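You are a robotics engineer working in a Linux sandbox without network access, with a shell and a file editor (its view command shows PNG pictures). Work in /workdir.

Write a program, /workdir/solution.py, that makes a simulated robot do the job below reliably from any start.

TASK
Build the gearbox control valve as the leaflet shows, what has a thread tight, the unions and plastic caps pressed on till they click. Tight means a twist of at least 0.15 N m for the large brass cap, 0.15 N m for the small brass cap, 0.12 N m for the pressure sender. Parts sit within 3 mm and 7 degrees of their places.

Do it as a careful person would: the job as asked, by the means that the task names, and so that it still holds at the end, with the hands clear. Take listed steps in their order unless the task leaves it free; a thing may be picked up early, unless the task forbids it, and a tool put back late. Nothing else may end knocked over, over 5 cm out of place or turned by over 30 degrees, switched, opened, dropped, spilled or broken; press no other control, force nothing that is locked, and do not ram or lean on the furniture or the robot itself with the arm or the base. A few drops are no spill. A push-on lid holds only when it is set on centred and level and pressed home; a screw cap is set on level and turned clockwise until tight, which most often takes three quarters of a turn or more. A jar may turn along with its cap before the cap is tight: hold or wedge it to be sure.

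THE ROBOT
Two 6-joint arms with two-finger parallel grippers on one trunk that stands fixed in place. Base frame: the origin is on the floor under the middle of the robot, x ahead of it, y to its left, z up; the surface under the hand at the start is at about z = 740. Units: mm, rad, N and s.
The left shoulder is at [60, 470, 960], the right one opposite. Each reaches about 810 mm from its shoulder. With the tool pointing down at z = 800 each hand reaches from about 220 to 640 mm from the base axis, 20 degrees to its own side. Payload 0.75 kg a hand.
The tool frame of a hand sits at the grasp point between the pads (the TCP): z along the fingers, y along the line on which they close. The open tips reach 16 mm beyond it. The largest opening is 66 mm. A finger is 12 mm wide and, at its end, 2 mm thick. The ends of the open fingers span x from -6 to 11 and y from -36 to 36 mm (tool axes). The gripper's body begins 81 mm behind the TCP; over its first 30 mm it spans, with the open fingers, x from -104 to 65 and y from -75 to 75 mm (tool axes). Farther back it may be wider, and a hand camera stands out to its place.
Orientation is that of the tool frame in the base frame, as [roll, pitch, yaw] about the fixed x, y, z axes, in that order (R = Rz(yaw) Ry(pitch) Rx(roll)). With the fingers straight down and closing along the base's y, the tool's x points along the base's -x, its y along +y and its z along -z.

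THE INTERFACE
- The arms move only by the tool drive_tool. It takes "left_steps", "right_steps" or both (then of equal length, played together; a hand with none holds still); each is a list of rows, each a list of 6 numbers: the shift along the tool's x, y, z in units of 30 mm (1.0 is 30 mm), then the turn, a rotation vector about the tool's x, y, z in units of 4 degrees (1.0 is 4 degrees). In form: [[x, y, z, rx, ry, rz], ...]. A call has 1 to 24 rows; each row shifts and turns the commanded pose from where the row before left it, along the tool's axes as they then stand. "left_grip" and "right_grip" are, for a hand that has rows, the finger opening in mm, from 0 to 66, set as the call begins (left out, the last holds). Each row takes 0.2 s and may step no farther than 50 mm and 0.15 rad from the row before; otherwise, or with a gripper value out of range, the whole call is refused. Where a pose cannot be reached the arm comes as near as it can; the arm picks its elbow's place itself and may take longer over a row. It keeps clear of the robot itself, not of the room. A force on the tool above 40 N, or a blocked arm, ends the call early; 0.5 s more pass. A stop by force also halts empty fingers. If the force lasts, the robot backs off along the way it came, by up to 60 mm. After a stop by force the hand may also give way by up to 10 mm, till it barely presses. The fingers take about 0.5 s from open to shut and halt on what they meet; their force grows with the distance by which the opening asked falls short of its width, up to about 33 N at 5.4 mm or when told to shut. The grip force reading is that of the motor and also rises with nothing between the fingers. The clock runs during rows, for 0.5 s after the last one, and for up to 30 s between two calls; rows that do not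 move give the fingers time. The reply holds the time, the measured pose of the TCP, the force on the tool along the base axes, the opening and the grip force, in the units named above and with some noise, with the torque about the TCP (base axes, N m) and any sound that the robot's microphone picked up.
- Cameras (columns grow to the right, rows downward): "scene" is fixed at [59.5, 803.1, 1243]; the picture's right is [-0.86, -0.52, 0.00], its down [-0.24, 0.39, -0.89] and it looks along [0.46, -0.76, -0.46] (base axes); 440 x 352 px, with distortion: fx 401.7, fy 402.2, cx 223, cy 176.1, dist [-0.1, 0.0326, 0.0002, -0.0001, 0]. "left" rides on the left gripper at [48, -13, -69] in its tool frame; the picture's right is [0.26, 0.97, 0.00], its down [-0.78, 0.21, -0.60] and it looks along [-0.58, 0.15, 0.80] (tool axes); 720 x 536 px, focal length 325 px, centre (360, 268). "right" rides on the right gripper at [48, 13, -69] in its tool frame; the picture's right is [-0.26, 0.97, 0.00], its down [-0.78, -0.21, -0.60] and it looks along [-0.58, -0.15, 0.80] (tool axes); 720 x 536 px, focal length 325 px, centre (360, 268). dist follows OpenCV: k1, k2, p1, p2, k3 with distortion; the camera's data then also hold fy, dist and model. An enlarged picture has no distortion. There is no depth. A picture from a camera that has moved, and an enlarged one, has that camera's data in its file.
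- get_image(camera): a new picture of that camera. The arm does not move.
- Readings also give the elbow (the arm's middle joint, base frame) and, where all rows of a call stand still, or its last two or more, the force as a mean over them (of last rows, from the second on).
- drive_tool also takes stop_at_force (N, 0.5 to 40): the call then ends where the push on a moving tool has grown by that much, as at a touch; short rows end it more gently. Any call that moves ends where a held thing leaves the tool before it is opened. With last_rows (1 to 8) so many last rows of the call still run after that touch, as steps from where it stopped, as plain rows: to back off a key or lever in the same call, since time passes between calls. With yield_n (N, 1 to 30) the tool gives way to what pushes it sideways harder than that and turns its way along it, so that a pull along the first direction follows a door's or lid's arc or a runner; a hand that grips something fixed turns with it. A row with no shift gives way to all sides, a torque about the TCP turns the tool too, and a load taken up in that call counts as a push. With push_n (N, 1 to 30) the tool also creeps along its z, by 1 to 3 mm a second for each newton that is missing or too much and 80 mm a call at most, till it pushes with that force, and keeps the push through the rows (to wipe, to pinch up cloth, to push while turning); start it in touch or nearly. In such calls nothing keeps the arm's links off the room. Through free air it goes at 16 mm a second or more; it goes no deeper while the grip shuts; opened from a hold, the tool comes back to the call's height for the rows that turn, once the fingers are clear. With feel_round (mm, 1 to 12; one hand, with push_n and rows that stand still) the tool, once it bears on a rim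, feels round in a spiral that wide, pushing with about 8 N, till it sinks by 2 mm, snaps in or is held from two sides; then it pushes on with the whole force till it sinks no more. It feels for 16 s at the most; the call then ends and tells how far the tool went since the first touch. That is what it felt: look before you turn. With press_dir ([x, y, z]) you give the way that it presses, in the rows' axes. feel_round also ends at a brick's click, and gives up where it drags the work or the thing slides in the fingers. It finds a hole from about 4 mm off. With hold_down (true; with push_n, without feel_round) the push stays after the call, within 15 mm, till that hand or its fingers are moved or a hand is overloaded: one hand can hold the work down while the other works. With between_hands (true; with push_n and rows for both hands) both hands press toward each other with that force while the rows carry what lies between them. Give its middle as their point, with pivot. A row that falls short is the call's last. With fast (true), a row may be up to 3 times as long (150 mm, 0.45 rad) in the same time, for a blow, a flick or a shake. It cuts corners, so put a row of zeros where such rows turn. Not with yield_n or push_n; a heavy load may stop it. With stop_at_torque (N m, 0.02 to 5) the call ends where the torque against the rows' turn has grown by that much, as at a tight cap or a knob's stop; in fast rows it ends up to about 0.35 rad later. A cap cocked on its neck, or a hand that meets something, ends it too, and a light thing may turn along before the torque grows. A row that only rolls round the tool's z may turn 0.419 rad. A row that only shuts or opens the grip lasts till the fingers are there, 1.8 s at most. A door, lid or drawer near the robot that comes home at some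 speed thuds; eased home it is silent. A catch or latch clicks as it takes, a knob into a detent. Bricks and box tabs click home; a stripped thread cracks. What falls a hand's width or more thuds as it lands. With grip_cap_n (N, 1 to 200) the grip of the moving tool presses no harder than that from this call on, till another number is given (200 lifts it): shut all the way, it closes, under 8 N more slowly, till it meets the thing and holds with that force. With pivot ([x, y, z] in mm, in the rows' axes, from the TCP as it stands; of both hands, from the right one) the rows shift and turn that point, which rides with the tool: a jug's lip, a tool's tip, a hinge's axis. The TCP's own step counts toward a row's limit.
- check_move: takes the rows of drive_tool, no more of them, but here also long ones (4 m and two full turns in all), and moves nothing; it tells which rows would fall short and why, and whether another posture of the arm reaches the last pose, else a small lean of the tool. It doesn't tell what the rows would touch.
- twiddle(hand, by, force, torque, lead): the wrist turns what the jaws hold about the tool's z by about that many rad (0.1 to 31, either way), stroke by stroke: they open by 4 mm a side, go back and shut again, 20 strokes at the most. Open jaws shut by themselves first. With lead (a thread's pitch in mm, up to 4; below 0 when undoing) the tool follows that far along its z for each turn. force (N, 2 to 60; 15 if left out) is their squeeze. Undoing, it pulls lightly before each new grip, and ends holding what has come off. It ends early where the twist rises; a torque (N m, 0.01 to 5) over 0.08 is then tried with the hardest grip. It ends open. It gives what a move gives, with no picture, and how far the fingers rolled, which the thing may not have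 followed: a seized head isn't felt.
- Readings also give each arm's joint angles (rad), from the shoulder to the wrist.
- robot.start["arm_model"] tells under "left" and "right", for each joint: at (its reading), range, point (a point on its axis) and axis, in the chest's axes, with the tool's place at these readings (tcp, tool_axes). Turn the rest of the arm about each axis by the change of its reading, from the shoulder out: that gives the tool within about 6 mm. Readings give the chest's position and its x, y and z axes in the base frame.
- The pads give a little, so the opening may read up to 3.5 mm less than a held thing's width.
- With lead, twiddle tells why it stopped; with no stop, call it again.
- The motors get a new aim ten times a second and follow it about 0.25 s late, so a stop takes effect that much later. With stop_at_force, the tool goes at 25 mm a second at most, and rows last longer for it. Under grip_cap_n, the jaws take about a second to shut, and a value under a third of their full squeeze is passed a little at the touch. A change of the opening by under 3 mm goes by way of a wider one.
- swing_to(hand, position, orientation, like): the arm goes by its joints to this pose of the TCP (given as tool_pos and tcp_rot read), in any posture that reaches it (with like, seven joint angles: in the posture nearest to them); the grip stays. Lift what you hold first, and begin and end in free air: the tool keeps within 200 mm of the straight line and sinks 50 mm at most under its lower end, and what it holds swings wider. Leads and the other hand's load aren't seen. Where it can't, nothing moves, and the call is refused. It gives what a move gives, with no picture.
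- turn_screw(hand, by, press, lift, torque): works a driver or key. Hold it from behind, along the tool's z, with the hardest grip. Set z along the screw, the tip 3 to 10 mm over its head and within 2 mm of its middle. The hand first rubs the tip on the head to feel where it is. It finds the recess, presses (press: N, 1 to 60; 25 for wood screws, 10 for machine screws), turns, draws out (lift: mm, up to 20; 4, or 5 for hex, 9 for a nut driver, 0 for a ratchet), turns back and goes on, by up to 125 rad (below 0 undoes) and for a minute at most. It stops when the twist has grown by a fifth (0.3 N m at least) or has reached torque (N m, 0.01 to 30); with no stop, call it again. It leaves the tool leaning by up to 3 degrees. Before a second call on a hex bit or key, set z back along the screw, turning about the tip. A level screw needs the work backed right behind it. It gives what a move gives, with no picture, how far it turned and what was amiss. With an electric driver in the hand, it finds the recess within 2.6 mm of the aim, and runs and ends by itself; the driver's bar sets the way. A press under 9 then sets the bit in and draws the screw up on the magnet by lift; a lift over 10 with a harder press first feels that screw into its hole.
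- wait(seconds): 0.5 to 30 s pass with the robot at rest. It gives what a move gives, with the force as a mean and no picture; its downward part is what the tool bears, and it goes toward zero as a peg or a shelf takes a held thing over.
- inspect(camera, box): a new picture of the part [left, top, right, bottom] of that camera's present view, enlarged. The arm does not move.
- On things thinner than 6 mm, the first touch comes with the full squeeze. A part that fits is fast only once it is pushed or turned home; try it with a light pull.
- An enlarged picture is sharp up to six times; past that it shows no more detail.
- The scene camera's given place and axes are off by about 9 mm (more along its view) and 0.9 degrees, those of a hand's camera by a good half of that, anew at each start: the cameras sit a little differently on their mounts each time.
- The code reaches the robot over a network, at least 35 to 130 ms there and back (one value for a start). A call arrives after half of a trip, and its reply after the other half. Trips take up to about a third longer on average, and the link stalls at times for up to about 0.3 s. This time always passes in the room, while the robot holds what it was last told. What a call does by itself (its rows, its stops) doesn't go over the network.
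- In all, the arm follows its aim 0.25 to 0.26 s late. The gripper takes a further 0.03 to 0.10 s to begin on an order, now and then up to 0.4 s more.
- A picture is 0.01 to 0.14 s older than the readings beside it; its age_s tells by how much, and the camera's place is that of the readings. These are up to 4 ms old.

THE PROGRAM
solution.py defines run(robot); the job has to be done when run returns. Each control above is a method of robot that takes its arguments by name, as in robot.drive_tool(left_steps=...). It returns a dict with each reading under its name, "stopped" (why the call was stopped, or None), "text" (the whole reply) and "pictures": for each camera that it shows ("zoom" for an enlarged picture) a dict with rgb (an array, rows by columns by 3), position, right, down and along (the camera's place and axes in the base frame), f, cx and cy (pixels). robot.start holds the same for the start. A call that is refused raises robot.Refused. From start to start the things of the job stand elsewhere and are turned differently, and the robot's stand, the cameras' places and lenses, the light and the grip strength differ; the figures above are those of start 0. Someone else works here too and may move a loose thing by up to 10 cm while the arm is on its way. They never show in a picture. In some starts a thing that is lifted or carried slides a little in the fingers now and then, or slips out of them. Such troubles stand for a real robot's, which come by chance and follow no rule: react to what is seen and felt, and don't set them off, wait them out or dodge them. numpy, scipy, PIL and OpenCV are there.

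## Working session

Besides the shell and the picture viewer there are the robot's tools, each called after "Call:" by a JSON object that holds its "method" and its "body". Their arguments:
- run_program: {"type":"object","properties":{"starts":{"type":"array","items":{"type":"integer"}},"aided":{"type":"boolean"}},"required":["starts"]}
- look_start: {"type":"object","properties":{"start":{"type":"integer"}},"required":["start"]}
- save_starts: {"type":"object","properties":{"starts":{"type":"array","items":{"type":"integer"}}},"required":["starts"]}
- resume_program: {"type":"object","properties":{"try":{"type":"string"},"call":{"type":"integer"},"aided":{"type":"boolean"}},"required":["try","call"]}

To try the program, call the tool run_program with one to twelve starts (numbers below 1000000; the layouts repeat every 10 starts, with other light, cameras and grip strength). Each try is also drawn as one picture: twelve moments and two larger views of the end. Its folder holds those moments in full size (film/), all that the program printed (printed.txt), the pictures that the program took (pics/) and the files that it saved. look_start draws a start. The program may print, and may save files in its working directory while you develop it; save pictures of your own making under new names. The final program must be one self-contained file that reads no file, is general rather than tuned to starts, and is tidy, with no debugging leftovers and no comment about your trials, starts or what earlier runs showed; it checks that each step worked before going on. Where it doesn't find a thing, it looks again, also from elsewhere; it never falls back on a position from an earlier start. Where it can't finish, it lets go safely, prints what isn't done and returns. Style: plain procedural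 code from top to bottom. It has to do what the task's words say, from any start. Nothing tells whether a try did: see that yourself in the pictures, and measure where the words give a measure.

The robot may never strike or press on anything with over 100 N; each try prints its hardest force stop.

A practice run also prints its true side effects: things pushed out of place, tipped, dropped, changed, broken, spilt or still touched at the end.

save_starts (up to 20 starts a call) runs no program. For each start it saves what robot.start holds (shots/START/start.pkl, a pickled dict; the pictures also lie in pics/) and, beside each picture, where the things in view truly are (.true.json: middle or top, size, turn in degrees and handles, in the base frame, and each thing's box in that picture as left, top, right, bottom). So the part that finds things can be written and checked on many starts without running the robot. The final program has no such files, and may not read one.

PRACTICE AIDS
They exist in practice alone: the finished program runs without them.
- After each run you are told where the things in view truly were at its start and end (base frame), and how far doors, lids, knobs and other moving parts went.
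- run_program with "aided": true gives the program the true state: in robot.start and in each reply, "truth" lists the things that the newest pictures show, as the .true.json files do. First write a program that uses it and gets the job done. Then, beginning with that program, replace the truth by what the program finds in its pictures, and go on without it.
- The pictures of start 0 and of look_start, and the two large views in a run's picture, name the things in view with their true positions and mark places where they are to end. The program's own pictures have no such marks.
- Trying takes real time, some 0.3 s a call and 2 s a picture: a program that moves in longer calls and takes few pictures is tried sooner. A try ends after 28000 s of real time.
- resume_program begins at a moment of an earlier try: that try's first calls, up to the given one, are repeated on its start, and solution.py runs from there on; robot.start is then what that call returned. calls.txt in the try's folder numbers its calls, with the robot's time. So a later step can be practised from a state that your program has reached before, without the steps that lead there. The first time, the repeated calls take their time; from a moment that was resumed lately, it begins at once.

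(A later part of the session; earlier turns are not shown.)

```bash
cd /workdir; cat src/60_mount.py src/90_run.py
```

```text
# ---------------------------------------------------------------- mounting

THREAD_TURN, THREAD_PITCH = 1440, 1.5  # degrees from the start of a thread to its seat; mm
APPROACH_SLOPE = 0.7  # coming down toward the shoulder, all joints keep sliding one way and the arm is at its most exact
FINGERTIP = np.array([7.55, 0.0, 16.0])  # the point of the shut fingers that presses on things
TRIAL_OFFSETS = ((0, 0), (0, 0), (1.1, 0), (-1.1, 0), (0, -1.2), (0, 1.2), (2.2, 0), (1.1, -1.8), (1.1, 1.8))


def sweep_of(name):
    """How far the hand turns either way in a screwing stroke, in degrees. Only a round head may do with less than 30."""
    if MOUNTS[name][3] != "screw":
        return 0
    foot = mount_pose(name)[0]
    return 30 if by_flats(name) or grip_strain("left", name, foot, bearing("left", foot), MOST_LEAN - 4, 30) == 0 else 18


def way_in(name, held):
    """How far the fingers take a part into its port. They stay clear of the rim, and leave a catch to the fingertips."""
    _, meets, end, how = MOUNTS[name]
    clear = rim_height(name) + 3 - ((TIP_CORNERS - held[0]) @ held[1][:, 2]).min()
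    return {"drop": meets - max(end, clear), "screw": 6 if by_flats(name) else 4, "click": 6.5, "set": meets - end + 1}[how]


def slide_in(robot, aim, yaw, way):
    """Presses the held part lightly into its port, giving way where the chamfer pushes it aside. Returns how deep it went."""
    held = ARM["left"]["held"]
    goal = aim - (way if way <= 6.5 else 4) * UP
    for _ in range(4):
        left = sink(robot, "left", held[0], holding_pose(held, goal, yaw), 4)
        foot = place_of("left", held[0])
        depth, aside = aim[2] - foot[2], (foot - goal)[:2]
        say('    sunk', arm_axes('left', aim).T @ (foot - aim), 'way', round(way, 1), np.degrees(compose(true_pose('left'), held)[1][:2, 2])) #DEV
        if depth > way - 1.5:
            break
        if left < 0.7:
            goal = np.r_[foot[:2], aim[2] - way]
        elif depth > 0.5 and np.linalg.norm(aside) > 0.5:
            goal[:2] += 1.3 * aside
        else:
            break
    return depth


def turning(centre, start, angles):
    """The path that turns the left tool clockwise from a start pose about the upright axis through centre."""
    return [joints_for("left", centre + R @ (start[0] - centre), R @ start[1]) for R in (rot_z(-np.radians(angle)) for angle in angles)]


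def twist(robot, centre, start, angles, force=0.0, **options):
    """Turns a gripped part, and goes on where a jolt of the thread has ended the move. Returns the twist felt."""
    for _ in range(3):
        reply = follow(robot, "left", turning(centre, start, angles), press=(start[1].T @ (centre - start[0]), force), rest=0, **options)
        if not reply["stopped"]:
            return ARM["left"]["torque"][2]
        done = yaw_of(start[1] @ true_pose("left")[1].T)
        angles = [angle for angle in angles[:-1] if angle > done] + [angles[-1]]
    raise Trouble(f"the hand was stopped while screwing: {reply['stopped']}")


def thread_takes(robot, name):
    """Gives the seated part a first turn and tries it with a light pull."""
    foot = ARM["left"]["held"][0]
    twist(robot, place_of("left", foot), true_pose("left"), np.linspace(0, sweep_of(name), 6)[1:], 3)
    seat = place_of("left", foot)
    for pull in (2.5, 4.5, 6.5):
        bear(robot, "left", foot, true_pose("left"), -pull)
        say('  pull', (place_of('left', foot) - seat).round(1), round(seat[2] - FIXTURES['block'][2], 1), ARM['left']['force'][2]) #DEV
        if place_of("left", foot)[2] > seat[2] + 2.5:
            return False
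        if ARM["left"]["force"][2] < -9:
            break
    return True


def enter(robot, name, yaw):
    """Brings the held part into its port or over its stem, trying round it till it goes.
    Returns the place where the part met the port, and the tool's yaw."""
    _, meets, _, how = MOUNTS[name]
    first = meets + (10 if by_flats(name) else 0)  # a brass cap first has to pass over its spring
    axes = arm_axes("left", mount_pose(name)[0])
    slant = axes @ [APPROACH_SLOPE, 0, 1]
    for attempt, (out, across) in enumerate(TRIAL_OFFSETS):
        above = holding_pose(ARM["left"]["held"], mount_pose(name, first)[0] + 16 * slant, yaw)
        travel(robot, "left", above, 0 if attempt else carrying_height(name), rest=2)
        view = look(robot, "left")
        held = find_in_hand(view, name)
        say('  carried', truth(robot, name), 'stretch', round(stretch('left', *above))) #DEV
        block = find_block(view, [(name, compose(true_pose("left"), held))])
        mouth, way = mount_pose(name, meets, block)[0], way_in(name, held)
        if name == "lever":
            yaw += yaw_of(held[1].T @ holding_pose(held, mouth, yaw)[1].T @ block[1])
        aim = mouth + axes @ [out + 0.4, across, first - meets]
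        move(robot, "left", holding_pose(held, aim + 8 * slant, yaw), step=5)
        lower(robot, "left", held[0], aim, APPROACH_SLOPE, beyond=0.5)
        at = axes.T @ (place_of("left", held[0]) - mouth) #DEV
        depth = slide_in(robot, mouth + axes @ [out, across, 0], yaw, way)
        say('  enter', attempt, 'from', at, 'to', axes.T @ (place_of("left", held[0]) - mouth), round(way, 1)) #DEV
        enough = {"drop": min(way - 1.5, 8), "screw": 2.5 if by_flats(name) else -3, "click": way - 1.5, "set": way - 3}[how]
        if depth > enough and (how != "screw" or thread_takes(robot, name)):
            return mouth, yaw
        if not lift(robot, "left", held[0], first - meets + max(depth, 0) + 3):
            return mouth, yaw
    raise Trouble(f"the {name} does not go in")


def shut_and_turn(robot, name, centre, angle):
    """Shuts the fingers evenly on the part and turns it by an angle. Returns the pose it began in and the twist felt."""
    p, R = true_pose("left")
    start = p + R[:, 1] * (R[:, 1] @ (centre - p)), R
    felt = twist(robot, centre, start, np.r_[0, 0, np.linspace(0, angle, int(angle / 7.6) + 2)], grip=0)
    if not holds("left", name, True):
        raise Trouble(f"the {name} is not at its port")
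    return start, felt


def is_tight(twists, hard):
    """Whether the twists felt in small steps show the hard stop at the seat, or stay high for longer than the way to it."""
    return twists[-1] > hard or len(twists) >= 8 and min(twists[-8:]) > hard / 2


def screw_in(robot, name, mouth, yaw):
    """Turns the part in stroke by stroke. A brass cap goes on in small steps till it is tight. The sender is turned by its
    round head till the fingers slip on it, and then tightened by its hexagon."""
    held, sweep, width = ARM["left"]["held"], sweep_of(name), PARTS[name]["grip"][1]
    centre = np.r_[mouth[:2], place_of("left", held[0])[2]]
    ARM["left"]["held"] = None
    careful_from, loose, firm = THREAD_TURN + (-60 if by_flats(name) else 200), [], []
    for turned in range(sweep, THREAD_TURN + (300 if by_flats(name) else 60), 2 * sweep):
        back = np.r_[[2 * sweep] * 2, np.linspace(2 * sweep, 0, sweep // 4 + 2)]
        follow(robot, "left", turning(centre, holding_pose(held, centre, yaw + sweep), back), rest=0, grip=width + 12)
        at = arm_axes('left', centre).T @ (place_of('left', held[0]) - centre) #DEV
        quick = np.clip(careful_from - turned, 0, 2 * sweep)
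        start, felt = shut_and_turn(robot, name, centre, quick)
        trace('stroke', turned, 'Tz', felt, 'at start', at, 'end', arm_axes('left', centre).T @ (place_of('left', held[0]) - centre), ARM['left']['width'], ARM['left']['force']) #DEV
        if by_flats(name) and loose and felt - np.median(loose) > 0.25:
            careful_from = turned
        elif quick:
            loose.append(felt)
        for angle in np.arange(quick + 4, 2 * sweep + 1, 4):
            firm.append(twist(robot, centre, start, [angle]) - np.median(loose))
            if turned + angle > THREAD_TURN - 25 and is_tight(firm, 0.36):
                say('  tight at', turned + angle, 'loose', np.median(loose), np.array(firm)) #DEV
                return open_fingers(robot, name)
        centre[2] -= THREAD_PITCH * 2 * sweep / 360 * (turned < THREAD_TURN)
    say('  strokes done', np.median(loose), np.array(loose[-5:]), np.array(firm)) #DEV
    if by_flats(name):
        raise Trouble(f"the {name} does not get tight")
    tighten_hexagon(robot, name, np.median(loose))


def open_fingers(robot, name):
    ARM["left"]["held"] = PAD, np.eye(3)
    let_go(robot, "left", name)


def look_down_on(robot, name):
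    """Backs away from a part that was let go. Returns a picture of it and the block's pose in that."""
    move(robot, "left", raised(true_pose("left"), 28), step=7, rest=2)
    view = look(robot, "left")
    return view, find_block(view, [(name, mount_pose(name))] if stands_out(name) else [])


def hexagon_pose(view, name, block):
    """A mounted part's pose, turned as the picture shows its hexagon."""
    foot, low = mount_pose(name, block=block)[0], PARTS[name]["hexagon"][1] - 0.5
    fits = [fit_edges(part_shots([view], name, low), (foot + 0.7 * UP, rot_z(angle)), [0.5, 0.5, 0.7, 0.003, 0.003, 0.1], (4, 3, 2))
            for angle in np.radians(np.arange(0, 60, 6))]
    say('  hexagon', [(round(yaw_of(f[0][1])), f[2]) for f in fits]) #DEV
    return foot, max(fits, key=lambda fit: fit[2])[0][1]


def reach_down(robot, name, centre, yaws, opening, clearance):
    """Lets the open fingers down round a mounted part, in one of these yaws, till their tips are just above the block."""
    grips = [clear_of_floor(name, (centre - R @ PAD, R), centre[2] + clearance)
             for lean in range(8, MOST_LEAN + 7, 2) for R in (leaning(yaw, lean) for yaw in yaws)]
    grip = min(grips, key=lambda tool: max(awkwardness("left", *tool) - 0.15, 0))
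    travel(robot, "left", raised(grip, 34), grip=opening)
    move(robot, "left", raised(grip, 9), step=6)
    lower(robot, "left", PAD, grip[0] + grip[1] @ PAD, beyond=-0.3)
    state(robot, 'left', '  low', grip) #DEV


def tighten_hexagon(robot, name, loose):
    """Grips the sender's hexagon and turns it in small steps till it is tight."""
    firm = []
    for _ in range(8):
        open_fingers(robot, name)
        view, block = look_down_on(robot, name)
        pose = hexagon_pose(view, name, block)
        centre = np.r_[pose[0][:2], block[0][2]]
        reach_down(robot, name, centre, flat_yaws(pose, bearing("left", centre)), PARTS[name]["hexagon"][0] + 8, 1.5)
        start, _ = shut_and_turn(robot, name, centre, 0)
        for angle in range(3, 25, 3):
            firm.append(twist(robot, centre, start, [angle]) - loose)
            if is_tight(firm, 0.3):
                say('  hex tight', angle, ARM['left']['width'], np.array(firm), truth(robot, name)) #DEV
                return open_fingers(robot, name)
    say('  not tight', np.array(firm)) #DEV
    raise Trouble(f"the {name} does not get tight")


def bore_shows(view, name, block):
    *middle, radius = PORTS[MOUNTS[name][0]]
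    shots = [(view, camera_pose(view), lambda eye: circle(np.array(middle), radius, 40, 1))]
    return fit_edges(shots, block, [0.3, 0.3, 0.3, 0.001, 0.001, 0.001], (2, 2))[1] > 0.56


def height_above_seat(view, name, block):
    """How far a part stands above its place. One that ends deep in its bore counts as there if it doesn't stick out."""
    pose, sunk = mount_pose(name, block=block), rim_height(name) - MOUNTS[name][2]
    shifts = np.outer(np.arange(-2 if stands_out(name) else sunk + 5 - part_height(name), 60, 0.5), UP)
    scores = shift_scores(view, name, pose, sunk + 0.5 if stands_out(name) else part_height(name) - 8, shifts)
    say('  seat', shifts[scores.argmax()][2], scores.max().round(2), 'at end', scores[:12].max().round(2)) #DEV
    if not stands_out(name) and (scores.max() < 0.4 or bore_shows(view, name, block)):
        return 0.0
    if scores.max() < 0.22:
        raise Trouble(f"the {name} is not seen at its port")
    return shifts[(scores * np.where(shifts[:, 2] < 4, 1.3, 1)).argmax(), 2]


def hover_over(robot, name, block, height):
    """Brings the shut fingertips just over a part that stands by a height above its place, and a little beyond its middle,
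    since they come back toward the shoulder as the arm is loaded. Returns the middle of its top."""
    top, R = mount_pose(name, MOUNTS[name][2] + part_height(name) + height, block)[0], true_pose("left")[1]
    over = top + arm_axes("left", top) @ [1.0, 0, 3.0]
    move(robot, "left", (over + 16 * UP - R @ FINGERTIP, R), step=9, grip=0)
    move(robot, "left", (over + 8 * UP - R @ FINGERTIP, R), step=4)
    lower(robot, "left", FINGERTIP, over)
    return top


def ease_down(robot, name, block, height):
    """Presses lightly on a part that has stuck on its way in. True if the fingertips came down to the rim of its port."""
    top, R, rim = hover_over(robot, name, block, height), true_pose("left")[1], block[0][2] + rim_height(name)
    aim = np.r_[top[:2], max(top[2] - height - 6, rim + 2)]
    reached = aim[2] + sink(robot, "left", FINGERTIP, (aim - R @ FINGERTIP, R), 4)
    say('  eased', arm_axes('left', top).T @ (place_of('left', FINGERTIP) - top), ARM['left']['force'], clicks(), SOUNDS[-2:]) #DEV
    lift(robot, "left", FINGERTIP, 4)
    return reached < rim + 3.5


def catches_hold(name):
    return clicks() >= sum(MOUNTS[other][3] == "click" for other in MOUNTED + [name])


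def press_top(robot, name, block, height, force):
    """Presses straight down on a part, harder and harder up to a force, till all catches hold or one springs."""
    hover_over(robot, name, block, height)
    top = mount_pose(name, MOUNTS[name][2] + part_height(name) + height, block)[0]; at = arm_axes('left', top).T @ (place_of('left', FINGERTIP) - top) #DEV
    heard = len(SOUNDS)
    push(robot, "left", FINGERTIP, np.arange(1, force), lambda: catches_hold(name) or "pop" in "".join(SOUNDS[heard:]))
    say('  pressed from', at, 'lean', round(np.degrees(np.arccos(-true_pose('left')[1][2, 2]))), clicks(), SOUNDS[heard:]) #DEV
    lift(robot, "left", FINGERTIP, 4)


def press_collar(robot, name, union, block, clearance):
    """Grips a union by its collar and presses it down till all catches hold."""
    centre, heard = mount_pose(union, 0, block)[0], len(SOUNDS)
    reach_down(robot, union, centre, [bearing("left", centre)], 32, clearance)
    hold_still(robot, "left", 4, grip=0)
    push(robot, "left", PAD, np.arange(1, 11), lambda: catches_hold(name))
    say('  collar', union, clearance, ARM['left']['width'], clicks(), SOUNDS[heard:]) #DEV
    hold_still(robot, "left", 3, grip=32)
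    move(robot, "left", raised(true_pose("left"), 34), step=7)


def click_home(robot, name, block, height):
    """Presses a part on till all catches so far hold. A union that has sprung under its dust cap has to be pressed by itself."""
    unions = [other for other in MOUNTED + [name] if other.endswith("union")]
    unions.sort(key=lambda union: MOUNTS[union][0] != MOUNTS[name][0])
    for attempt, clearance in enumerate((3.0, 4.0, 2.0, 3.5, 2.5)):
        if not catches_hold(name):
            press_top(robot, name, block, height - 1, 17 + 2 * attempt)
        for union in unions[:attempt + 1]:
            if not catches_hold(name) and "pop" in "".join(SOUNDS):
                press_collar(robot, name, union, block, clearance)
    if not catches_hold(name):
        raise Trouble(f"the {name} does not click")


def fasten(robot, name, mouth, yaw):
    """Lets go of a part that has entered its port, screws or presses it home, and checks that it sits where it should."""
    how = MOUNTS[name][3]
    LOST[name] = mouth
    if how == "screw":
        screw_in(robot, name, mouth, yaw)
    else:
        let_go(robot, "left", name)
    for _ in range(4):
        view, block = look_down_on(robot, name)
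        height = height_above_seat(view, name, block)
        if how == "click" and height < 6 and not catches_hold(name):
            click_home(robot, name, block, height)
        elif height < 4 or ease_down(robot, name, block, height) and not stands_out(name):
            del LOST[name]
            return
    raise Trouble(f"the {name} does not go home")


def mount(robot, name):
    """Mounts a part, and starts anew with it after a mishap."""
    MISSED.clear()
    for _ in range(6):
        try:
            if "block" in LOST:
                search_block(robot)
            fasten(robot, name, *enter(robot, name, fetch(robot, name, sweep_of(name))))
            MOUNTED.append(name)
            return
        except Trouble as trouble:
            print(f"Mishap: {trouble}.")
            say('TROUBLE', trouble, truth(robot, name), [ARM[h]['width'] for h in HANDS]) #DEV
            for hand in HANDS:
                free_hand(robot, hand, name)
    raise Trouble(f"the {name} could not be mounted")


def run(robot):
    begin_arms(robot.start)
    try:
        survey(robot)
        for name in MOUNTS:
            mount(robot, name)
        print("The valve is built.")
    except Trouble as trouble:
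        print(f"Gave up: {trouble}. Not mounted: {', '.join(name for name in MOUNTS if name not in MOUNTED)}.")
    for hand in HANDS:
        try:
            hold_still(robot, hand, 3, grip=ARM[hand]["width"] + 12)
            park(robot, hand)
        except Trouble as trouble:
            print(f"The {hand} hand could not be parked: {trouble}.")
```

```bash
cd /workdir; cat dev/devlib.py dev/e14.py dev/e16.py dev/t17.py dev/t20.py dev/sec.sh; cat dev/mock.py | head -80
```

```text
# ---- development only
import copy, pickle, time as _time, os
np.set_printoptions(precision=2, suppress=True, linewidth=200)
_LOG = open("dev.txt", "w")
_TRACE = open("trace.txt", "w")
def trace(*a):
    print('   ', *a, file=_TRACE, flush=True)
def say(*a):
    print(*a, file=_LOG, flush=True); print(*a, file=_TRACE, flush=True)
KNOWN = ('time', 'tool_pos', 'tcp_rot', 'wrist_force', 'mean force', 'wrist_torque', '_width', 'grasp_force', 'joint angles', '_elbow', 'chest', 'allow a turn', 'stops so far')
class Log:
    def __init__(s, robot):
        s.r = robot; s.log = [('start', {}, s.strip(robot.start))]; s.start = robot.start; s.Refused = robot.Refused; s.last = robot.start; s.truth = {}; s.n = 0; s.anchor = {}; s.part = ''
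        s.tr(robot.start)
    def tr(s, r):
        for t in [t for t in r.get('truth', []) if 'sock' not in t['name']]:
            o = s.anchor.get(t['name'])
            if o is None or t['name'] == TN.get(s.part, s.part): s.anchor[t['name']] = t
            elif np.linalg.norm(np.subtract(o['centre'], t['centre'])) > 2.5 or abs(o.get('tilt', 0) - t.get('tilt', 0)) > 3:
                say('MOVED call', s.n, t['name'], o['centre'], o.get('yaw'), o.get('tilt'), '->', t['centre'], t.get('yaw'), t.get('tilt')); s.anchor[t['name']] = t
            s.truth[t['name']] = t
    def strip(s, r):
        d = dict(r); d['pictures'] = {k: {a: b for a, b in v.items() if a != 'rgb'} for k, v in r.get('pictures', {}).items()}; return d
    def __getattr__(s, n):
        def f(**k):
            r = getattr(s.r, n)(**k); s.n += 1
            d = s.strip(r); d['_arm'] = {h: {a: copy.deepcopy(ARM[h][a]) for a in ('errors', 'command', 'heading', 'q')} for h in ARM}
            s.log.append((n, k, d)); s.tr(r)
            if 'left_tool_pos' in r:
                s.last = r
                x = [l for l in r['text'].split('\n') if l.strip() and not any(k in l for k in KNOWN)]
                if x: say('   call', s.n, n, x)
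            return r
        return f
    def save(s): pickle.dump(s.log, open('log.pkl', 'wb'))
STATE = ('ARM', 'FIXTURES', 'SIGHTINGS', 'PLACES', 'MOUNTED', 'SOUNDS', 'LOST')
def checkpoint(robot, name):
    say('CHECKPOINT', name, 'call', robot.n, 'time', robot.last['time'])
    pickle.dump({k: globals()[k] for k in STATE if k in globals()}, open(f'ck_{name}.pkl', 'wb'))
def restore(path):
    for k, v in pickle.load(open(path, 'rb')).items():
        if k not in globals(): continue
        g = globals()[k]; g.clear(); (g.extend if isinstance(g, list) else g.update)(v)
def run(robot):
    robot = Log(robot)
    try: main(robot)
    except Exception:
        import traceback; say(traceback.format_exc()); print('EXCEPTION, see dev.txt')
    finally: robot.save()
TN = {'piston': 'bronze piston', 'ball': 'steel ball', 'strainer': 'oil strainer', 'inlet union': 'brass inlet union', 'outlet union': 'steel outlet union', 'spool': 'selector spool', 'lever': 'red selector lever', 'black cap': 'black lever cap'}
def truth(robot, name):
    t = robot.truth.get(TN.get(name, name))
    if not t: return None
    b = robot.truth['valve block']; c = rot_z(np.radians(b['yaw'])).T @ (np.array(t['centre']) - b['centre'])
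    return f"truth {name} c {t['centre']} inblock {c[:2].round(1)} z {t.get('foot_top_z')} yaw {t.get('yaw')} tilt {t.get('tilt')}"
def dd(a, b):
    d = difference(a, b); return np.r_[d[:3], np.degrees(d[3:])]
def state(robot, hand, tag='', ref=None):
    r = robot.last; p, R = true_pose(hand)
    say(tag, 't', r['time'], 'p', p if ref is None else p - ref[0], '' if ref is None else np.degrees(rot_vector(R @ ref[1].T)), 'F', r.get(hand + '_mean force', r[hand + '_wrist_force']), 'T', r[hand + '_wrist_torque'], 'w', r[hand + '_width'], r[hand + '_grasp_force'], r['stopped'] or '')
def snap(view, pose, edges, fname, k=2):
    from PIL import Image
    im = cv2.resize((255 * (view['rgb'] / 255)**.7).astype('u1'), None, fx=k, fy=k, interpolation=cv2.INTER_CUBIC)
    for u in outline(view, pose, edges)[1]: cv2.circle(im, tuple(((u + .5) * k * 16 - 8).astype(int).tolist()), 14, (255, 0, 255), -1, cv2.LINE_AA, 4)
    Image.fromarray(im[::-1, ::-1]).save(fname)
def zoom_at(robot, hand, point, size=170):
    """enlarged picture round a tool-frame point"""
    v = {'f': robot.start['pictures'][hand]['f'] if hand in robot.start['pictures'] else 325, 'centre': np.array([360, 268])}
    u = project(v, relative(camera_mount(hand), (np.zeros(3), np.eye(3))), point[None])[0][0]
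    x, y = int(np.clip(u[0], size * .67, 720 - size * .67)), int(np.clip(u[1], size / 2, 536 - size / 2))
    return robot.inspect(camera=hand, box=[int(x - size * .67), int(y - size / 2), int(x + size * .67), int(y + size / 2)])
def lags(hand):
    return ((ARM[hand]['q'] - inverse(hand, *ARM[hand]['command'])) * 1000).round(0)
def main(robot):
    begin_arms(robot.start); survey(robot); checkpoint(robot, 'survey')
    for name in MOUNTS:
        robot.part = name
        say('==', name, robot.n, robot.last['time'], 'cpu', round(_time.process_time()), 'wall', round(_time.time() - T0))
        try:
            mount(robot, name)
        except Trouble as e:
            say('GAVE UP', e); print('GAVE UP', e); break
        robot.get_image(camera='scene'); say('  done', truth(robot, name))
        checkpoint(robot, name.replace(' ', '_'))
    for hand in HANDS:
        hold_still(robot, hand, 3, grip=ARM[hand]["width"] + 12)
        park(robot, hand)
    say('END', MOUNTED, clicks(), SOUNDS, robot.last['time'], 'cpu', round(_time.process_time()), 'wall', round(_time.time() - T0))
T0 = _time.time()
import random
def layout(robot):
    c = robot.truth['valve block']['centre'][:2]
    return int(np.argmin([np.hypot(c[0] - x, c[1] - y) for x, y in ((495,119),(528,122),(520,111),(490,103),(565,104),(499,114),(548,110),(546,48),(582,89),(568,114))]))
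def zs(robot, union, cap):
    u, c = robot.truth[TN[union]], robot.truth[cap]
    return u['centre'][2], c['foot_top_z'][0], u['tilt'], c['tilt']
_take = take
DROP = []
def take(robot, hand, name, pose, floor, R):
    _take(robot, hand, name, pose, floor, R)
    if DROP and DROP.pop():
        p, R = true_pose(hand)
        goal = (np.array([330, -70, 0]) if hand == 'right' else mount_pose(name)[0]) - p; goal[2] = 0
        up = random.uniform(20, 110); side = max(up - 80, 0) * random.uniform(0.3, 1.6) * goal / np.linalg.norm(goal)
        move(robot, hand, (p + up * UP + side, R))
        move(robot, hand, (p + (up + 5) * UP + side + 15 * goal / np.linalg.norm(goal), R @ rot([0.1, 0.1, 0])), grip=ARM[hand]['width'] + 5)
        hold_still(robot, hand, 3, grip=0); robot.get_image(camera='scene')
        say('RESULT dropped', name, round(up), truth(robot, name))
        raise Trouble('dropped')
def one(robot, name):
    robot.part = name
    say('==', name, robot.n, robot.last['time'], 'cpu', round(_time.process_time()), 'wall', round(_time.time() - T0))
    try: mount(robot, name)
    except Trouble as e: say('RESULT GAVE UP', e); return False
    robot.get_image(camera='scene'); say('  done', truth(robot, name)); checkpoint(robot, name.replace(' ', '_'))
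    return True
def main(robot):
    random.seed(int(robot.start['left_tool_pos'][0] * 100 + robot.start['right_wrist_force'][0] * 1000))
    begin_arms(robot.start); survey(robot); checkpoint(robot, 'survey'); n = layout(robot); say('layout', n)
    if n in (7, 8, 9):
        if all(one(robot, name) for name in ('inlet union', 'outlet union', 'yellow dust cap', 'blue dust cap')):
            MOUNTED.remove('blue dust cap'); cap = 'blue dust cap'
            for k in range(8):
                view, block = look_down_on(robot, cap); height = min(height_above_seat(view, cap, block), 3); heard = len(SOUNDS)
                hover_over(robot, cap, block, height - 1)
                push(robot, 'left', FINGERTIP, np.arange(1, 14), lambda: len(SOUNDS) > heard); lift(robot, 'left', FINGERTIP, 4)
                say('RESULT proxy', SOUNDS[heard:])
                if k in (3, 6) and catches_hold(cap):
                    centre = mount_pose(cap, 0, block)[0]; reach_down(robot, 'outlet union', centre, [bearing('left', centre)], 32, 3); hold_still(robot, 'left', 4, grip=0)
                    heard = len(SOUNDS); push(robot, 'left', PAD, -np.arange(1, 14), lambda: len(SOUNDS) > heard)
                    say('RESULT pulled', SOUNDS[heard:]); hold_still(robot, "left", 3, grip=32); move(robot, "left", raised(true_pose("left"), 34), step=7)
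                if not catches_hold(cap):
                    try: click_home(robot, cap, block, 2)
                    except Trouble as e: say('RESULT failed', e); break
                    say('RESULT recovered', clicks())
                move(robot, 'left', (np.r_[true_pose('left')[0][:2], 835], true_pose('left')[1]), grip=34)
    else:
        drops = random.sample(list(MOUNTS), 5)
        for name in MOUNTS:
            DROP[:] = [[1], [1], [1, 0]][random.randrange(3)] if name in drops and robot.last['time'] < 2600 else []
            if not one(robot, name): break
    for hand in HANDS:
        hold_still(robot, hand, 3, grip=ARM[hand]["width"] + 12); park(robot, hand)
    say('END', len(MOUNTED), clicks(), SOUNDS, robot.last['time'], 'cpu', round(_time.process_time()), 'wall', round(_time.time() - T0))
T0 = _time.time()
# collect search pairs with the part in range
from t15 import *
import copy
D=[]
for run in sorted(os.listdir('/workdir/runs')):
    if run[:3] not in('023','024') or not os.path.isdir('/workdir/runs/'+run): continue
    if '  search' not in open(f'/workdir/runs/{run}/dev.txt').read(): continue
    S=sections(run); P,L=pictures(run)
    for i,(name,a) in enumerate(S):
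        b=S[i+1][1] if i+1<len(S) else 10**6
        ck=f'/workdir/runs/{run}/ck_{(S[i-1][0] if i else "survey").replace(" ","_")}.pkl'
        if not os.path.exists(ck): continue
        l=[p for p in P if a<p['call']<=b and p['kind'] in HANDS and p['r'][p['kind']+'_width']>63]
        for p,q in zip(l[::2],l[1::2]):
            restore(ck); note_readings(q['r']); hand=p['kind']; t=q['truth'][TN.get(name,name)]
            cam=camera_pose({'hand':hand,'q':ARM[hand]['q']}); ray=true_pose(hand)[1]@[-0.33,0.09 if hand=='left' else -0.09,0.94]; centre=cam[0]+ray*(760-cam[0][2])/ray[2]
            centre=centre+20*arm_axes(hand,centre)[:,0]
            d=np.abs(np.array(t['centre'])-centre)[:2].max()
            D.append(dict(run=run,name=name,ck=ck,p={k:v for k,v in p.items() if k!='truth'},q={k:v for k,v in q.items() if k!='truth'},centre=centre,truth=t,d=d))
            if d<120: print(len(D)-1,run,name,p['call'],t['centre'],t['tilt'],round(d))
pickle.dump(D,open('searches.pkl','wb')); print(len(D))
from t18 import *
for i in (CASES+[52,66,53,54,55,56,57,100,101,102,138,139,175,176,33])[int(sys.argv[1])::2]:
    d=D[i]; restore(d['ck']); off.PLACES.pop(d['name'],None); t0=time.time()
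    print(i,d['name'],d['truth']['centre'],d['truth']['tilt'],round(d['d']),end=' ')
    spot_part([get(dict(d['p'])),get(dict(d['q']))],d['name'],d['centre']); sys.stdout.flush()
#!/bin/bash
# sec.sh run "part" [file] [maxlines]
awk -v p="== $2" 'index($0,"==")==1{on=(index($0,p)==1)} on' /workdir/runs/$1/${3:-dev.txt} | sed -E 's/truth [a-z ]* c /T /; s/; the commanded pose is now the measured one//; s/ +/ /g; s/\.0([],])/\1/g' | grep -v CHECKPOINT | cut -c1-${W:-170} | head -${4:-30}
# smoke test: kinematic mock robot, vision replaced by expectations.  usage: mock.py <run with ck_survey> 
import sys,os,glob,pickle,random,inspect; sys.path.insert(0,'/workdir/dev')
import numpy as np
os.makedirs('/tmp/mock',exist_ok=True); os.chdir('/tmp/mock')
exec(''.join(open(f).read() for f in sorted(glob.glob('/workdir/src/[1-8]*.py')))+open('/workdir/dev/devlib.py').read())
run_='/workdir/runs/'+sys.argv[1]
L=pickle.load(open(run_+'/log.pkl','rb')); restore(run_+'/ck_survey.pkl')
class Mock:
    class Refused(Exception): pass
    def __init__(s):
        s.cmd={h:ARM[h]['command'] for h in HANDS}; s.w={h:66. for h in HANDS}; s.t=0; s.part='piston'; s.start=L[0][2]; s.nrows=0
    def reply(s,heard=None):
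        r={'time':round(s.t,1),'stopped':None,'text':'','pictures':{},'heard':heard}
        for h in HANDS:
            qc=inverse(h,*s.cmd[h]); q=qc+joint_lag(qc,ARM[h]['heading']); p,R=forward(h,q)
            q7=np.insert(q*JOINT_SIGN[h],2,0)
            r.update({h+'_joint angles':q7.round(3),h+'_tool_pos':p,h+'_tcp_rot':Rotation.from_matrix(R).as_euler('xyz'),h+'_width':max(s.w[h],PARTS[s.part]['grip'][1]-1.5),h+'_wrist_force':[0,0,0],h+'_wrist_torque':[0,0,0.05+0.4*(random.random()<0.3)*(inspect.stack(0)[3].function=='follow' or 1)*(sum(f.function in ('shut_and_turn',) for f in inspect.stack(0))==0)],h+'_grasp_force':0})
        return r
    def drive_tool(s,**k):
        for h in HANDS:
            rows=k.get(h+'_steps')
            if rows is None: continue
            assert 1<=len(rows)<=24
            p,R=s.cmd[h]
            for row in rows:
                assert np.linalg.norm(row[:3])*30<=50 and np.radians(np.linalg.norm(row[3:])*4)<=0.15,row
                p=p+R@np.array(row[:3])*30; R=R@rot(np.radians(np.array(row[3:])*4))
            s.cmd[h]=p,R; s.t+=0.2*len(rows)+0.55; s.w[h]=k.get(h+'_grip',s.w[h])
        fs=[f.function for f in inspect.stack(0)]
        return s.reply('snap' if ('press_top' in fs or 'press_collar' in fs) and 'push' in fs and random.random()<0.1 else 'pop' if 'press_top' in fs and random.random()<0.02 else None)
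    def get_image(s,camera):
        s.t+=0.1
        return {'pictures':{camera:{'rgb':np.zeros((536,720,3),'u1'),'f':325,'cx':360,'cy':268}},'text':''}
def fit_edges(shots,pose,doubt,reaches,expected=None):
    for view,camera,model in shots: model(relative(pose,camera)[0])
    return (expected or pose),0.9,100,np.eye(6)
def thread_takes(robot,name,real=thread_takes): real(robot,name); return True
def height_above_seat(view,name,block,real=height_above_seat):
    try: real(view,name,block)
    except Trouble: pass
    return 0.0
m=Mock(); robot=Log(m)
if __name__=='__main__':
    for name in MOUNTS:
        m.part=name; say('==',name)
        try: mount(robot,name)
        except Trouble as e: print(name,'TROUBLE',e)
        print(name,round(m.t),robot.n,end='; ')
```

```bash
cd /workdir; W=210 dev/sec.sh 025_start60 spool dev.txt 45; echo ------; W=210 dev/sec.sh 025_start63 "pressure sender" dev.txt 45
```

```text
== spool 935 1512.3 cpu 163 wall 2359
 left plan 0.0 8 -3 -32 0
 seen [-0.25 0. 0.17 0.1 -0.05 -0.52] 0.87 T [579, 439, 774] inblock [-331. -6.5] z [744, 805] yaw -100.0 tilt 0
 seen twice [-0.26 0.48 -1.05 0.02 -0. 2.6 ] 0.77
 shut t 1524.6 p [ 0.05 -0.26 0.56] [-0.11 -0.02 0.19] F [1.67, -0.19, 5.63] T [-0.08, 0.22, 0.02] w 12.8 32.2 
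RESULT dropped spool 70 T [592, 439, 781] inblock [-334.6 6. ] z [745, 816] yaw -105.0 tilt 32
TROUBLE dropped T [592, 439, 781] inblock [-334.6 6. ] z [745, 816] yaw -105.0 tilt 32 [0, 30.8]
 search [([596, 446, 770], 83, np.float64(0.52)), ([590, 446, 787], 1, np.float64(0.46)), ([585, 446, 774], 110, np.float64(0.44)), ([593, 447, 773], 82, np.float64(0.43))]
 search [([596, 445, 772], 79, np.float64(0.46)), ([623, 439, 757], 111, np.float64(0.43)), ([581, 454, 775], 110, np.float64(0.42)), ([618, 449, 769], 0, np.float64(0.42))]
 search [([660, 214, 754], 107, np.float64(0.39)), ([666, 218, 755], 82, np.float64(0.39)), ([662, 223, 756], 108, np.float64(0.38)), ([658, 217, 756], 102, np.float64(0.35))]
 search [([578, 443, 775], 0, np.float64(0.34)), ([396, 374, 752], 85, np.float64(0.34)), ([458, 422, 774], 107, np.float64(0.31)), ([488, 409, 773], 109, np.float64(0.31))]
 search [([478, 222, 809], 81, np.float64(0.41)), ([465, 200, 814], 105, np.float64(0.4)), ([468, 197, 810], 84, np.float64(0.4)), ([476, 196, 809], 111, np.float64(0.39))]
 search [([663, 40, 758], 107, np.float64(0.45)), ([663, 13, 755], 109, np.float64(0.45)), ([664, 13, 754], 109, np.float64(0.44)), ([664, 35, 756], 81, np.float64(0.44))]
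 search [([469, 33, 810], 108, np.float64(0.35)), ([495, -23, 755], 82, np.float64(0.32)), ([488, 29, 811], 109, np.float64(0.32)), ([431, 127, 758], 77, np.float64(0.31))]
 search [([663, 36, 754], 82, np.float64(0.52)), ([659, 35, 754], 84, np.float64(0.5)), ([664, 1, 755], 87, np.float64(0.47)), ([660, 19, 755], 108, np.float64(0.45))]
 search [([467, 10, 757], 107, np.float64(0.44)), ([450, 23, 757], 106, np.float64(0.4)), ([492, 12, 754], 109, np.float64(0.4)), ([481, 17, 751], 85, np.float64(0.39))]
 search [([601, -165, 775], 104, np.float64(0.34)), ([661, -169, 756], 81, np.float64(0.34)), ([663, -159, 758], 110, np.float64(0.33)), ([598, -181, 777], 106, np.float64(0.33))]
 search [([434, -198, 772], 82, np.float64(0.36)), ([452, -168, 773], 82, np.float64(0.34)), ([472, -221, 773], 84, np.float64(0.34)), ([468, -224, 774], 78, np.float64(0.34))]
 tumbling (np.float64(1.1184949423606947), 'left') (np.float64(0.003723043585430645), 'left')
 seen [ 7.39 -0.87 1.83 0.64 0.93 -0.08] 0.27 T [592, 439, 781] inblock [-334.6 6. ] z [745, 816] yaw -105.0 tilt 32
TROUBLE the spool is not where it was T [592, 439, 781] inblock [-334.6 6. ] z [745, 816] yaw -105.0 tilt 32 [28, 65.4]
 search [([583, 449, 772], 82, np.float64(0.46)), ([589, 451, 771], 84, np.float64(0.42)), ([595, 441, 775], 112, np.float64(0.42)), ([619, 453, 756], 109, np.float64(0.42))]
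 search [([618, 450, 769], 0, np.float64(0.49)), ([571, 442, 772], 108, np.float64(0.42)), ([581, 454, 775], 110, np.float64(0.41)), ([569, 441, 773], 85, np.float64(0.4))]
 search [([658, 180, 756], 86, np.float64(0.38)), ([661, 189, 754], 84, np.float64(0.38)), ([666, 218, 753], 80, np.float64(0.38)), ([661, 209, 753], 108, np.float64(0.35))]
 search [([577, 443, 774], 0, np.float64(0.43)), ([459, 424, 773], 107, np.float64(0.36)), ([464, 432, 770], 110, np.float64(0.33)), ([399, 390, 752], 86, np.float64(0.33))]
 search [([475, 221, 810], 86, np.float64(0.37)), ([468, 198, 809], 81, np.float64(0.37)), ([457, 215, 754], 110, np.float64(0.37)), ([476, 196, 810], 111, np.float64(0.36))]
 search [([664, 38, 757], 107, np.float64(0.5)), ([665, 1, 755], 106, np.float64(0.49)), ([659, 13, 756], 107, np.float64(0.46)), ([663, 6, 756], 83, np.float64(0.45))]
 search [([470, 31, 811], 108, np.float64(0.36)), ([489, 28, 810], 110, np.float64(0.32)), ([431, 128, 758], 107, np.float64(0.32)), ([494, -24, 755], 80, np.float64(0.32))]
 search [([659, 29, 754], 78, np.float64(0.5)), ([658, 33, 755], 83, np.float64(0.5)), ([655, 28, 757], 105, np.float64(0.46)), ([661, 28, 756], 108, np.float64(0.46))]
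 search [([496, 10, 754], 108, np.float64(0.42)), ([471, 17, 753], 83, np.float64(0.39)), ([474, 15, 755], 106, np.float64(0.38)), ([494, 10, 756], 108, np.float64(0.38))]
 search [([664, -161, 757], 107, np.float64(0.37)), ([660, -169, 756], 81, np.float64(0.34)), ([664, -195, 757], 107, np.float64(0.34)), ([597, -199, 774], 110, np.float64(0.31))]
 search [([452, -168, 773], 83, np.float64(0.36)), ([483, -254, 754], 110, np.float64(0.36)), ([452, -163, 774], 109, np.float64(0.35)), ([462, -146, 774], 85, np.float64(0.34))]
 tumbling (inf, None) (np.float64(1.6621738189498334), 'right')
TROUBLE the spool lies where it can't be gripped T [592, 439, 781] inblock [-334.6 6. ] z [745, 816] yaw -105.0 tilt 32 [65.8, 65.4]
 search [([700, 43, 754], 83, np.float64(0.52)), ([708, 60, 756], 108, np.float64(0.48)), ([704, 40, 754], 106, np.float64(0.48)), ([716, 81, 756], 109, np.float64(0.46))]
 search [([664, 39, 755], 85, np.float64(0.49)), ([658, 13, 756], 106, np.float64(0.47)), ([666, 4, 755], 111, np.float64(0.44)), ([663, 12, 755], 110, np.float64(0.44))]
 search [([659, 35, 754], 84, np.float64(0.51)), ([661, 31, 755], 83, np.float64(0.5)), ([664, -0, 755], 86, np.float64(0.48)), ([660, 19, 756], 108, np.float64(0.47))]
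 search [([666, 218, 754], 82, np.float64(0.4)), ([661, 189, 754], 83, np.float64(0.4)), ([662, 196, 753], 108, np.float64(0.37)), ([658, 180, 756], 84, np.float64(0.37))]
 search [([492, -23, 755], 109, np.float64(0.35)), ([442, 159, 754], 109, np.float64(0.32)), ([432, 43, 810], 80, np.float64(0.31)), ([487, 29, 811], 110, np.float64(0.31))]
 search [([493, 5, 755], 110, np.float64(0.42)), ([491, 13, 754], 106, np.float64(0.41)), ([436, 26, 756], 85, np.float64(0.4)), ([443, 25, 754], 80, np.float64(0.39))]
 search [([464, 198, 812], 82, np.float64(0.41)), ([478, 222, 809], 82, np.float64(0.4)), ([474, 201, 811], 107, np.float64(0.4)), ([473, 198, 811], 112, np.float64(0.38))]
 search [([662, -168, 755], 80, np.float64(0.36)), ([601, -162, 774], 104, np.float64(0.32)), ([594, -206, 775], 109, np.float64(0.31)), ([664, -144, 755], 109, np.float64(0.3))]
 search [([620, 450, 767], 0, np.float64(0.52)), ([587, 447, 786], 0, np.float64(0.44)), ([577, 454, 774], 115, np.float64(0.42)), ([574, 451, 776], 108, np.float64(0.41))]
 search [([435, -198, 771], 82, np.float64(0.35)), ([451, -148, 776], 105, np.float64(0.35)), ([451, -164, 774], 110, np.float64(0.34)), ([455, -160, 771], 84, np.float64(0.34))]
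 search [([577, 443, 774], 0, np.float64(0.41)), ([397, 378, 752], 85, np.float64(0.33)), ([459, 422, 773], 110, np.float64(0.32)), ([486, 325, 773], 77, np.float64(0.32))]
------
== pressure sender 448 814.0 cpu 83 wall 1430
 first plan right [330. -40. 740.] 8 26 58
 seen [-1.51 2.36 0.42 -0.06 -0.06 -1.84] 0.6 T [570, -225, 768] inblock [336.5 27.7] z [750, 787] yaw -91.0 tilt 0
 seen twice [ 0.46 -1.03 1.74 0.02 -0.02 0.23] 0.61
 shut t 833.1 p [ 3.7 1.49 -0.32] [ 0.4 -0.56 0.11] F [3.19, 1.87, 7.16] T [-0.16, 0.31, -0.04] w 18.8 26.5 
 in hand [ 0.07 0.03 0.24 0.09 -0.19 -0.16] 0.74 132 slid [ 0.15 0.04 0.31 0.28 -0.45 -0.29] 0.75 133
 carried T [339, -40, 776] inblock [ 117.6 -171.5] z [757, 795] yaw -59.0 tilt 1
 stood [-0.91 -0.49 0.82] [-4.3 -7.8 9.7]
 left plan 0.0 20 -62 -44 30
 seen [ 0.98 0.76 0.1 -0.14 0.13 1.53] 0.54 T [335, -38, 758] inblock [ 115. -175.1] z [740, 777] yaw -59.0 tilt 0
 seen twice [-0.18 0.25 0.22 0.21 0.15 3.96] 0.57
 shut t 868.2 p [-0.83 -0.64 0.26] [ 0.08 -0.02 -0.44] F [-0.78, 1.23, 4.31] T [0.18, 0.08, -0.02] w 18.6 26.9 
 in hand [ 0.37 0.27 -1.93 -0.19 0.87 -0.4 ] 0.42 79 slid [ 0.04 -0.03 -1.74 -0.05 -0.66 -4.24] 0.71 136
 carried T [529, 26, 821] inblock [82.2 26.5] z [802, 839] yaw -42.0 tilt 1 stretch 583
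 block seen [-0.29 -0.29 0.07 0.14 0.41 0.2 ] 0.72 131 8
 sunk [ 0.37 -0.17 -0.37] way 4 [-0.57 0.64]
 enter 0 from [ 0.15 -0.3 -0.24] to [ 0.37 -0.17 -0.37] 4
 pull [-0. -0.1 0. ] -0.6 -9.4
TROUBLE the pressure sender is not at its port T [524, 32, 811] inblock [75.4 22.5] z [793, 830] yaw -73.0 tilt 0 [2.8, 32.5]
 search [([519, 27, 809], 0, np.float64(0.79)), ([521, 25, 806], 88, np.float64(0.36)), ([579, -57, 750], 87, np.float64(0.34)), ([574, 2, 752], 86, np.float64(0.31))]
 left plan 0.0 22 -44 -44 30
 seen [ 0.43 -0.05 -0.12 0.01 0.07 -1.15] 0.7 T [524, 32, 811] inblock [75.4 22.5] z [793, 830] yaw -73.0 tilt 0
 seen twice [ 0.06 -0.08 -0.06 -0.05 0.11 -0.76] 0.69
 shut t 952.0 p [-0.06 0.08 -0.59] [ 0.04 0.23 -0.1 ] F [-3.47, 2.98, 3.75] T [0.21, 0.09, -0.01] w 18.8 27.1 
TROUBLE the pressure sender does not come up T [522, 31, 811] inblock [75.9 22.7] z [793, 830] yaw -73.0 tilt 0 [32.6, 44.5]
 search [([517, 27, 810], 0, np.float64(0.78)), ([517, 27, 810], 0, np.float64(0.78)), ([569, -55, 751], 92, np.float64(0.38)), ([518, 30, 806], 93, np.float64(0.34))]
 left plan 0.0 20 -44 -44 30
 seen [-0.07 -0.43 -0.15 -0. -0.08 -0.19] 0.65 T [522, 31, 811] inblock [75.9 22.7] z [793, 830] yaw -73.0 tilt 0
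 seen twice [ 0.1 -0. -0.26 0.09 -0.15 -1.1 ] 0.67
 shut t 1009.9 p [-0.5 0.71 0.99] [0.13 0.36 0.14] F [-3.77, 3.16, 3.31] T [0.2, 0.05, 0.03] w 18.6 26.7 
TROUBLE the pressure sender does not come up T [520, 30, 811] inblock [76.7 21.5] z [793, 830] yaw -72.0 tilt 0 [32.7, 56.4]
 search [([516, 26, 809], 0, np.float64(0.85)), ([560, -35, 752], 86, np.float64(0.33)), ([566, 5, 751], 95, np.float64(0.32)), ([528, 12, 806], 90, np.float64(0.31))]
 left plan 0.0 20 -44 -44 30
 seen [ 0.49 0.18 0.06 -0.05 0.11 -1.16] 0.61 T [520, 30, 811] inblock [76.7 21.5] z [793, 830] yaw -72.0 tilt 0
 seen twice [ 0.05 -0.13 0.45 -0.09 0.05 -1.8 ] 0.6
 shut t 1068.6 p [ 0.18 -0.24 -0.59] [-0.09 0.01 0.14] F [-2.1, 2.16, 3.61] T [0.16, -0.06, 0.04] w 18.4 27.2 
TROUBLE the pressure sender does not come up T [520, 30, 811] inblock [76.7 21.5] z [793, 830] yaw -72.0 tilt 0 [32.5, 65.4]
 search [([516, 26, 809], 0, np.float64(0.77)), ([518, 23, 806], 91, np.float64(0.35)), ([522, 29, 805], 93, np.float64(0.34)), ([525, 14, 808], 90, np.float64(0.32))]
 left plan 0.0 20 -44 -44 30
 seen [ 0.56 -0.03 0.43 -0.02 0.07 1.1 ] 0.7 T [520, 30, 811] inblock [76.7 21.5] z [793, 830] yaw -72.0 tilt 0
 seen twice [-0.09 0.01 -0.14 -0.03 0.04 -1.32] 0.64
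 shut t 1128.5 p [-0.32 0.28 -0.83] [-0.05 0.15 -0.11] F [-4.25, 3.99, 2.81] T [0.11, 0.11, -0.03] w 18.5 27.2 
MOVED call 583 valve block [490, 103, 774] -81.0 0 -> [487, 102, 775] -83.0 0
MOVED call 583 large brass cap [508, 132, 808] -37.0 0 -> [505, 131, 808] -38.0 0
MOVED call 583 small brass cap [517, 79, 808] -40.0 0 -> [513, 77, 808] -42.0 0
```

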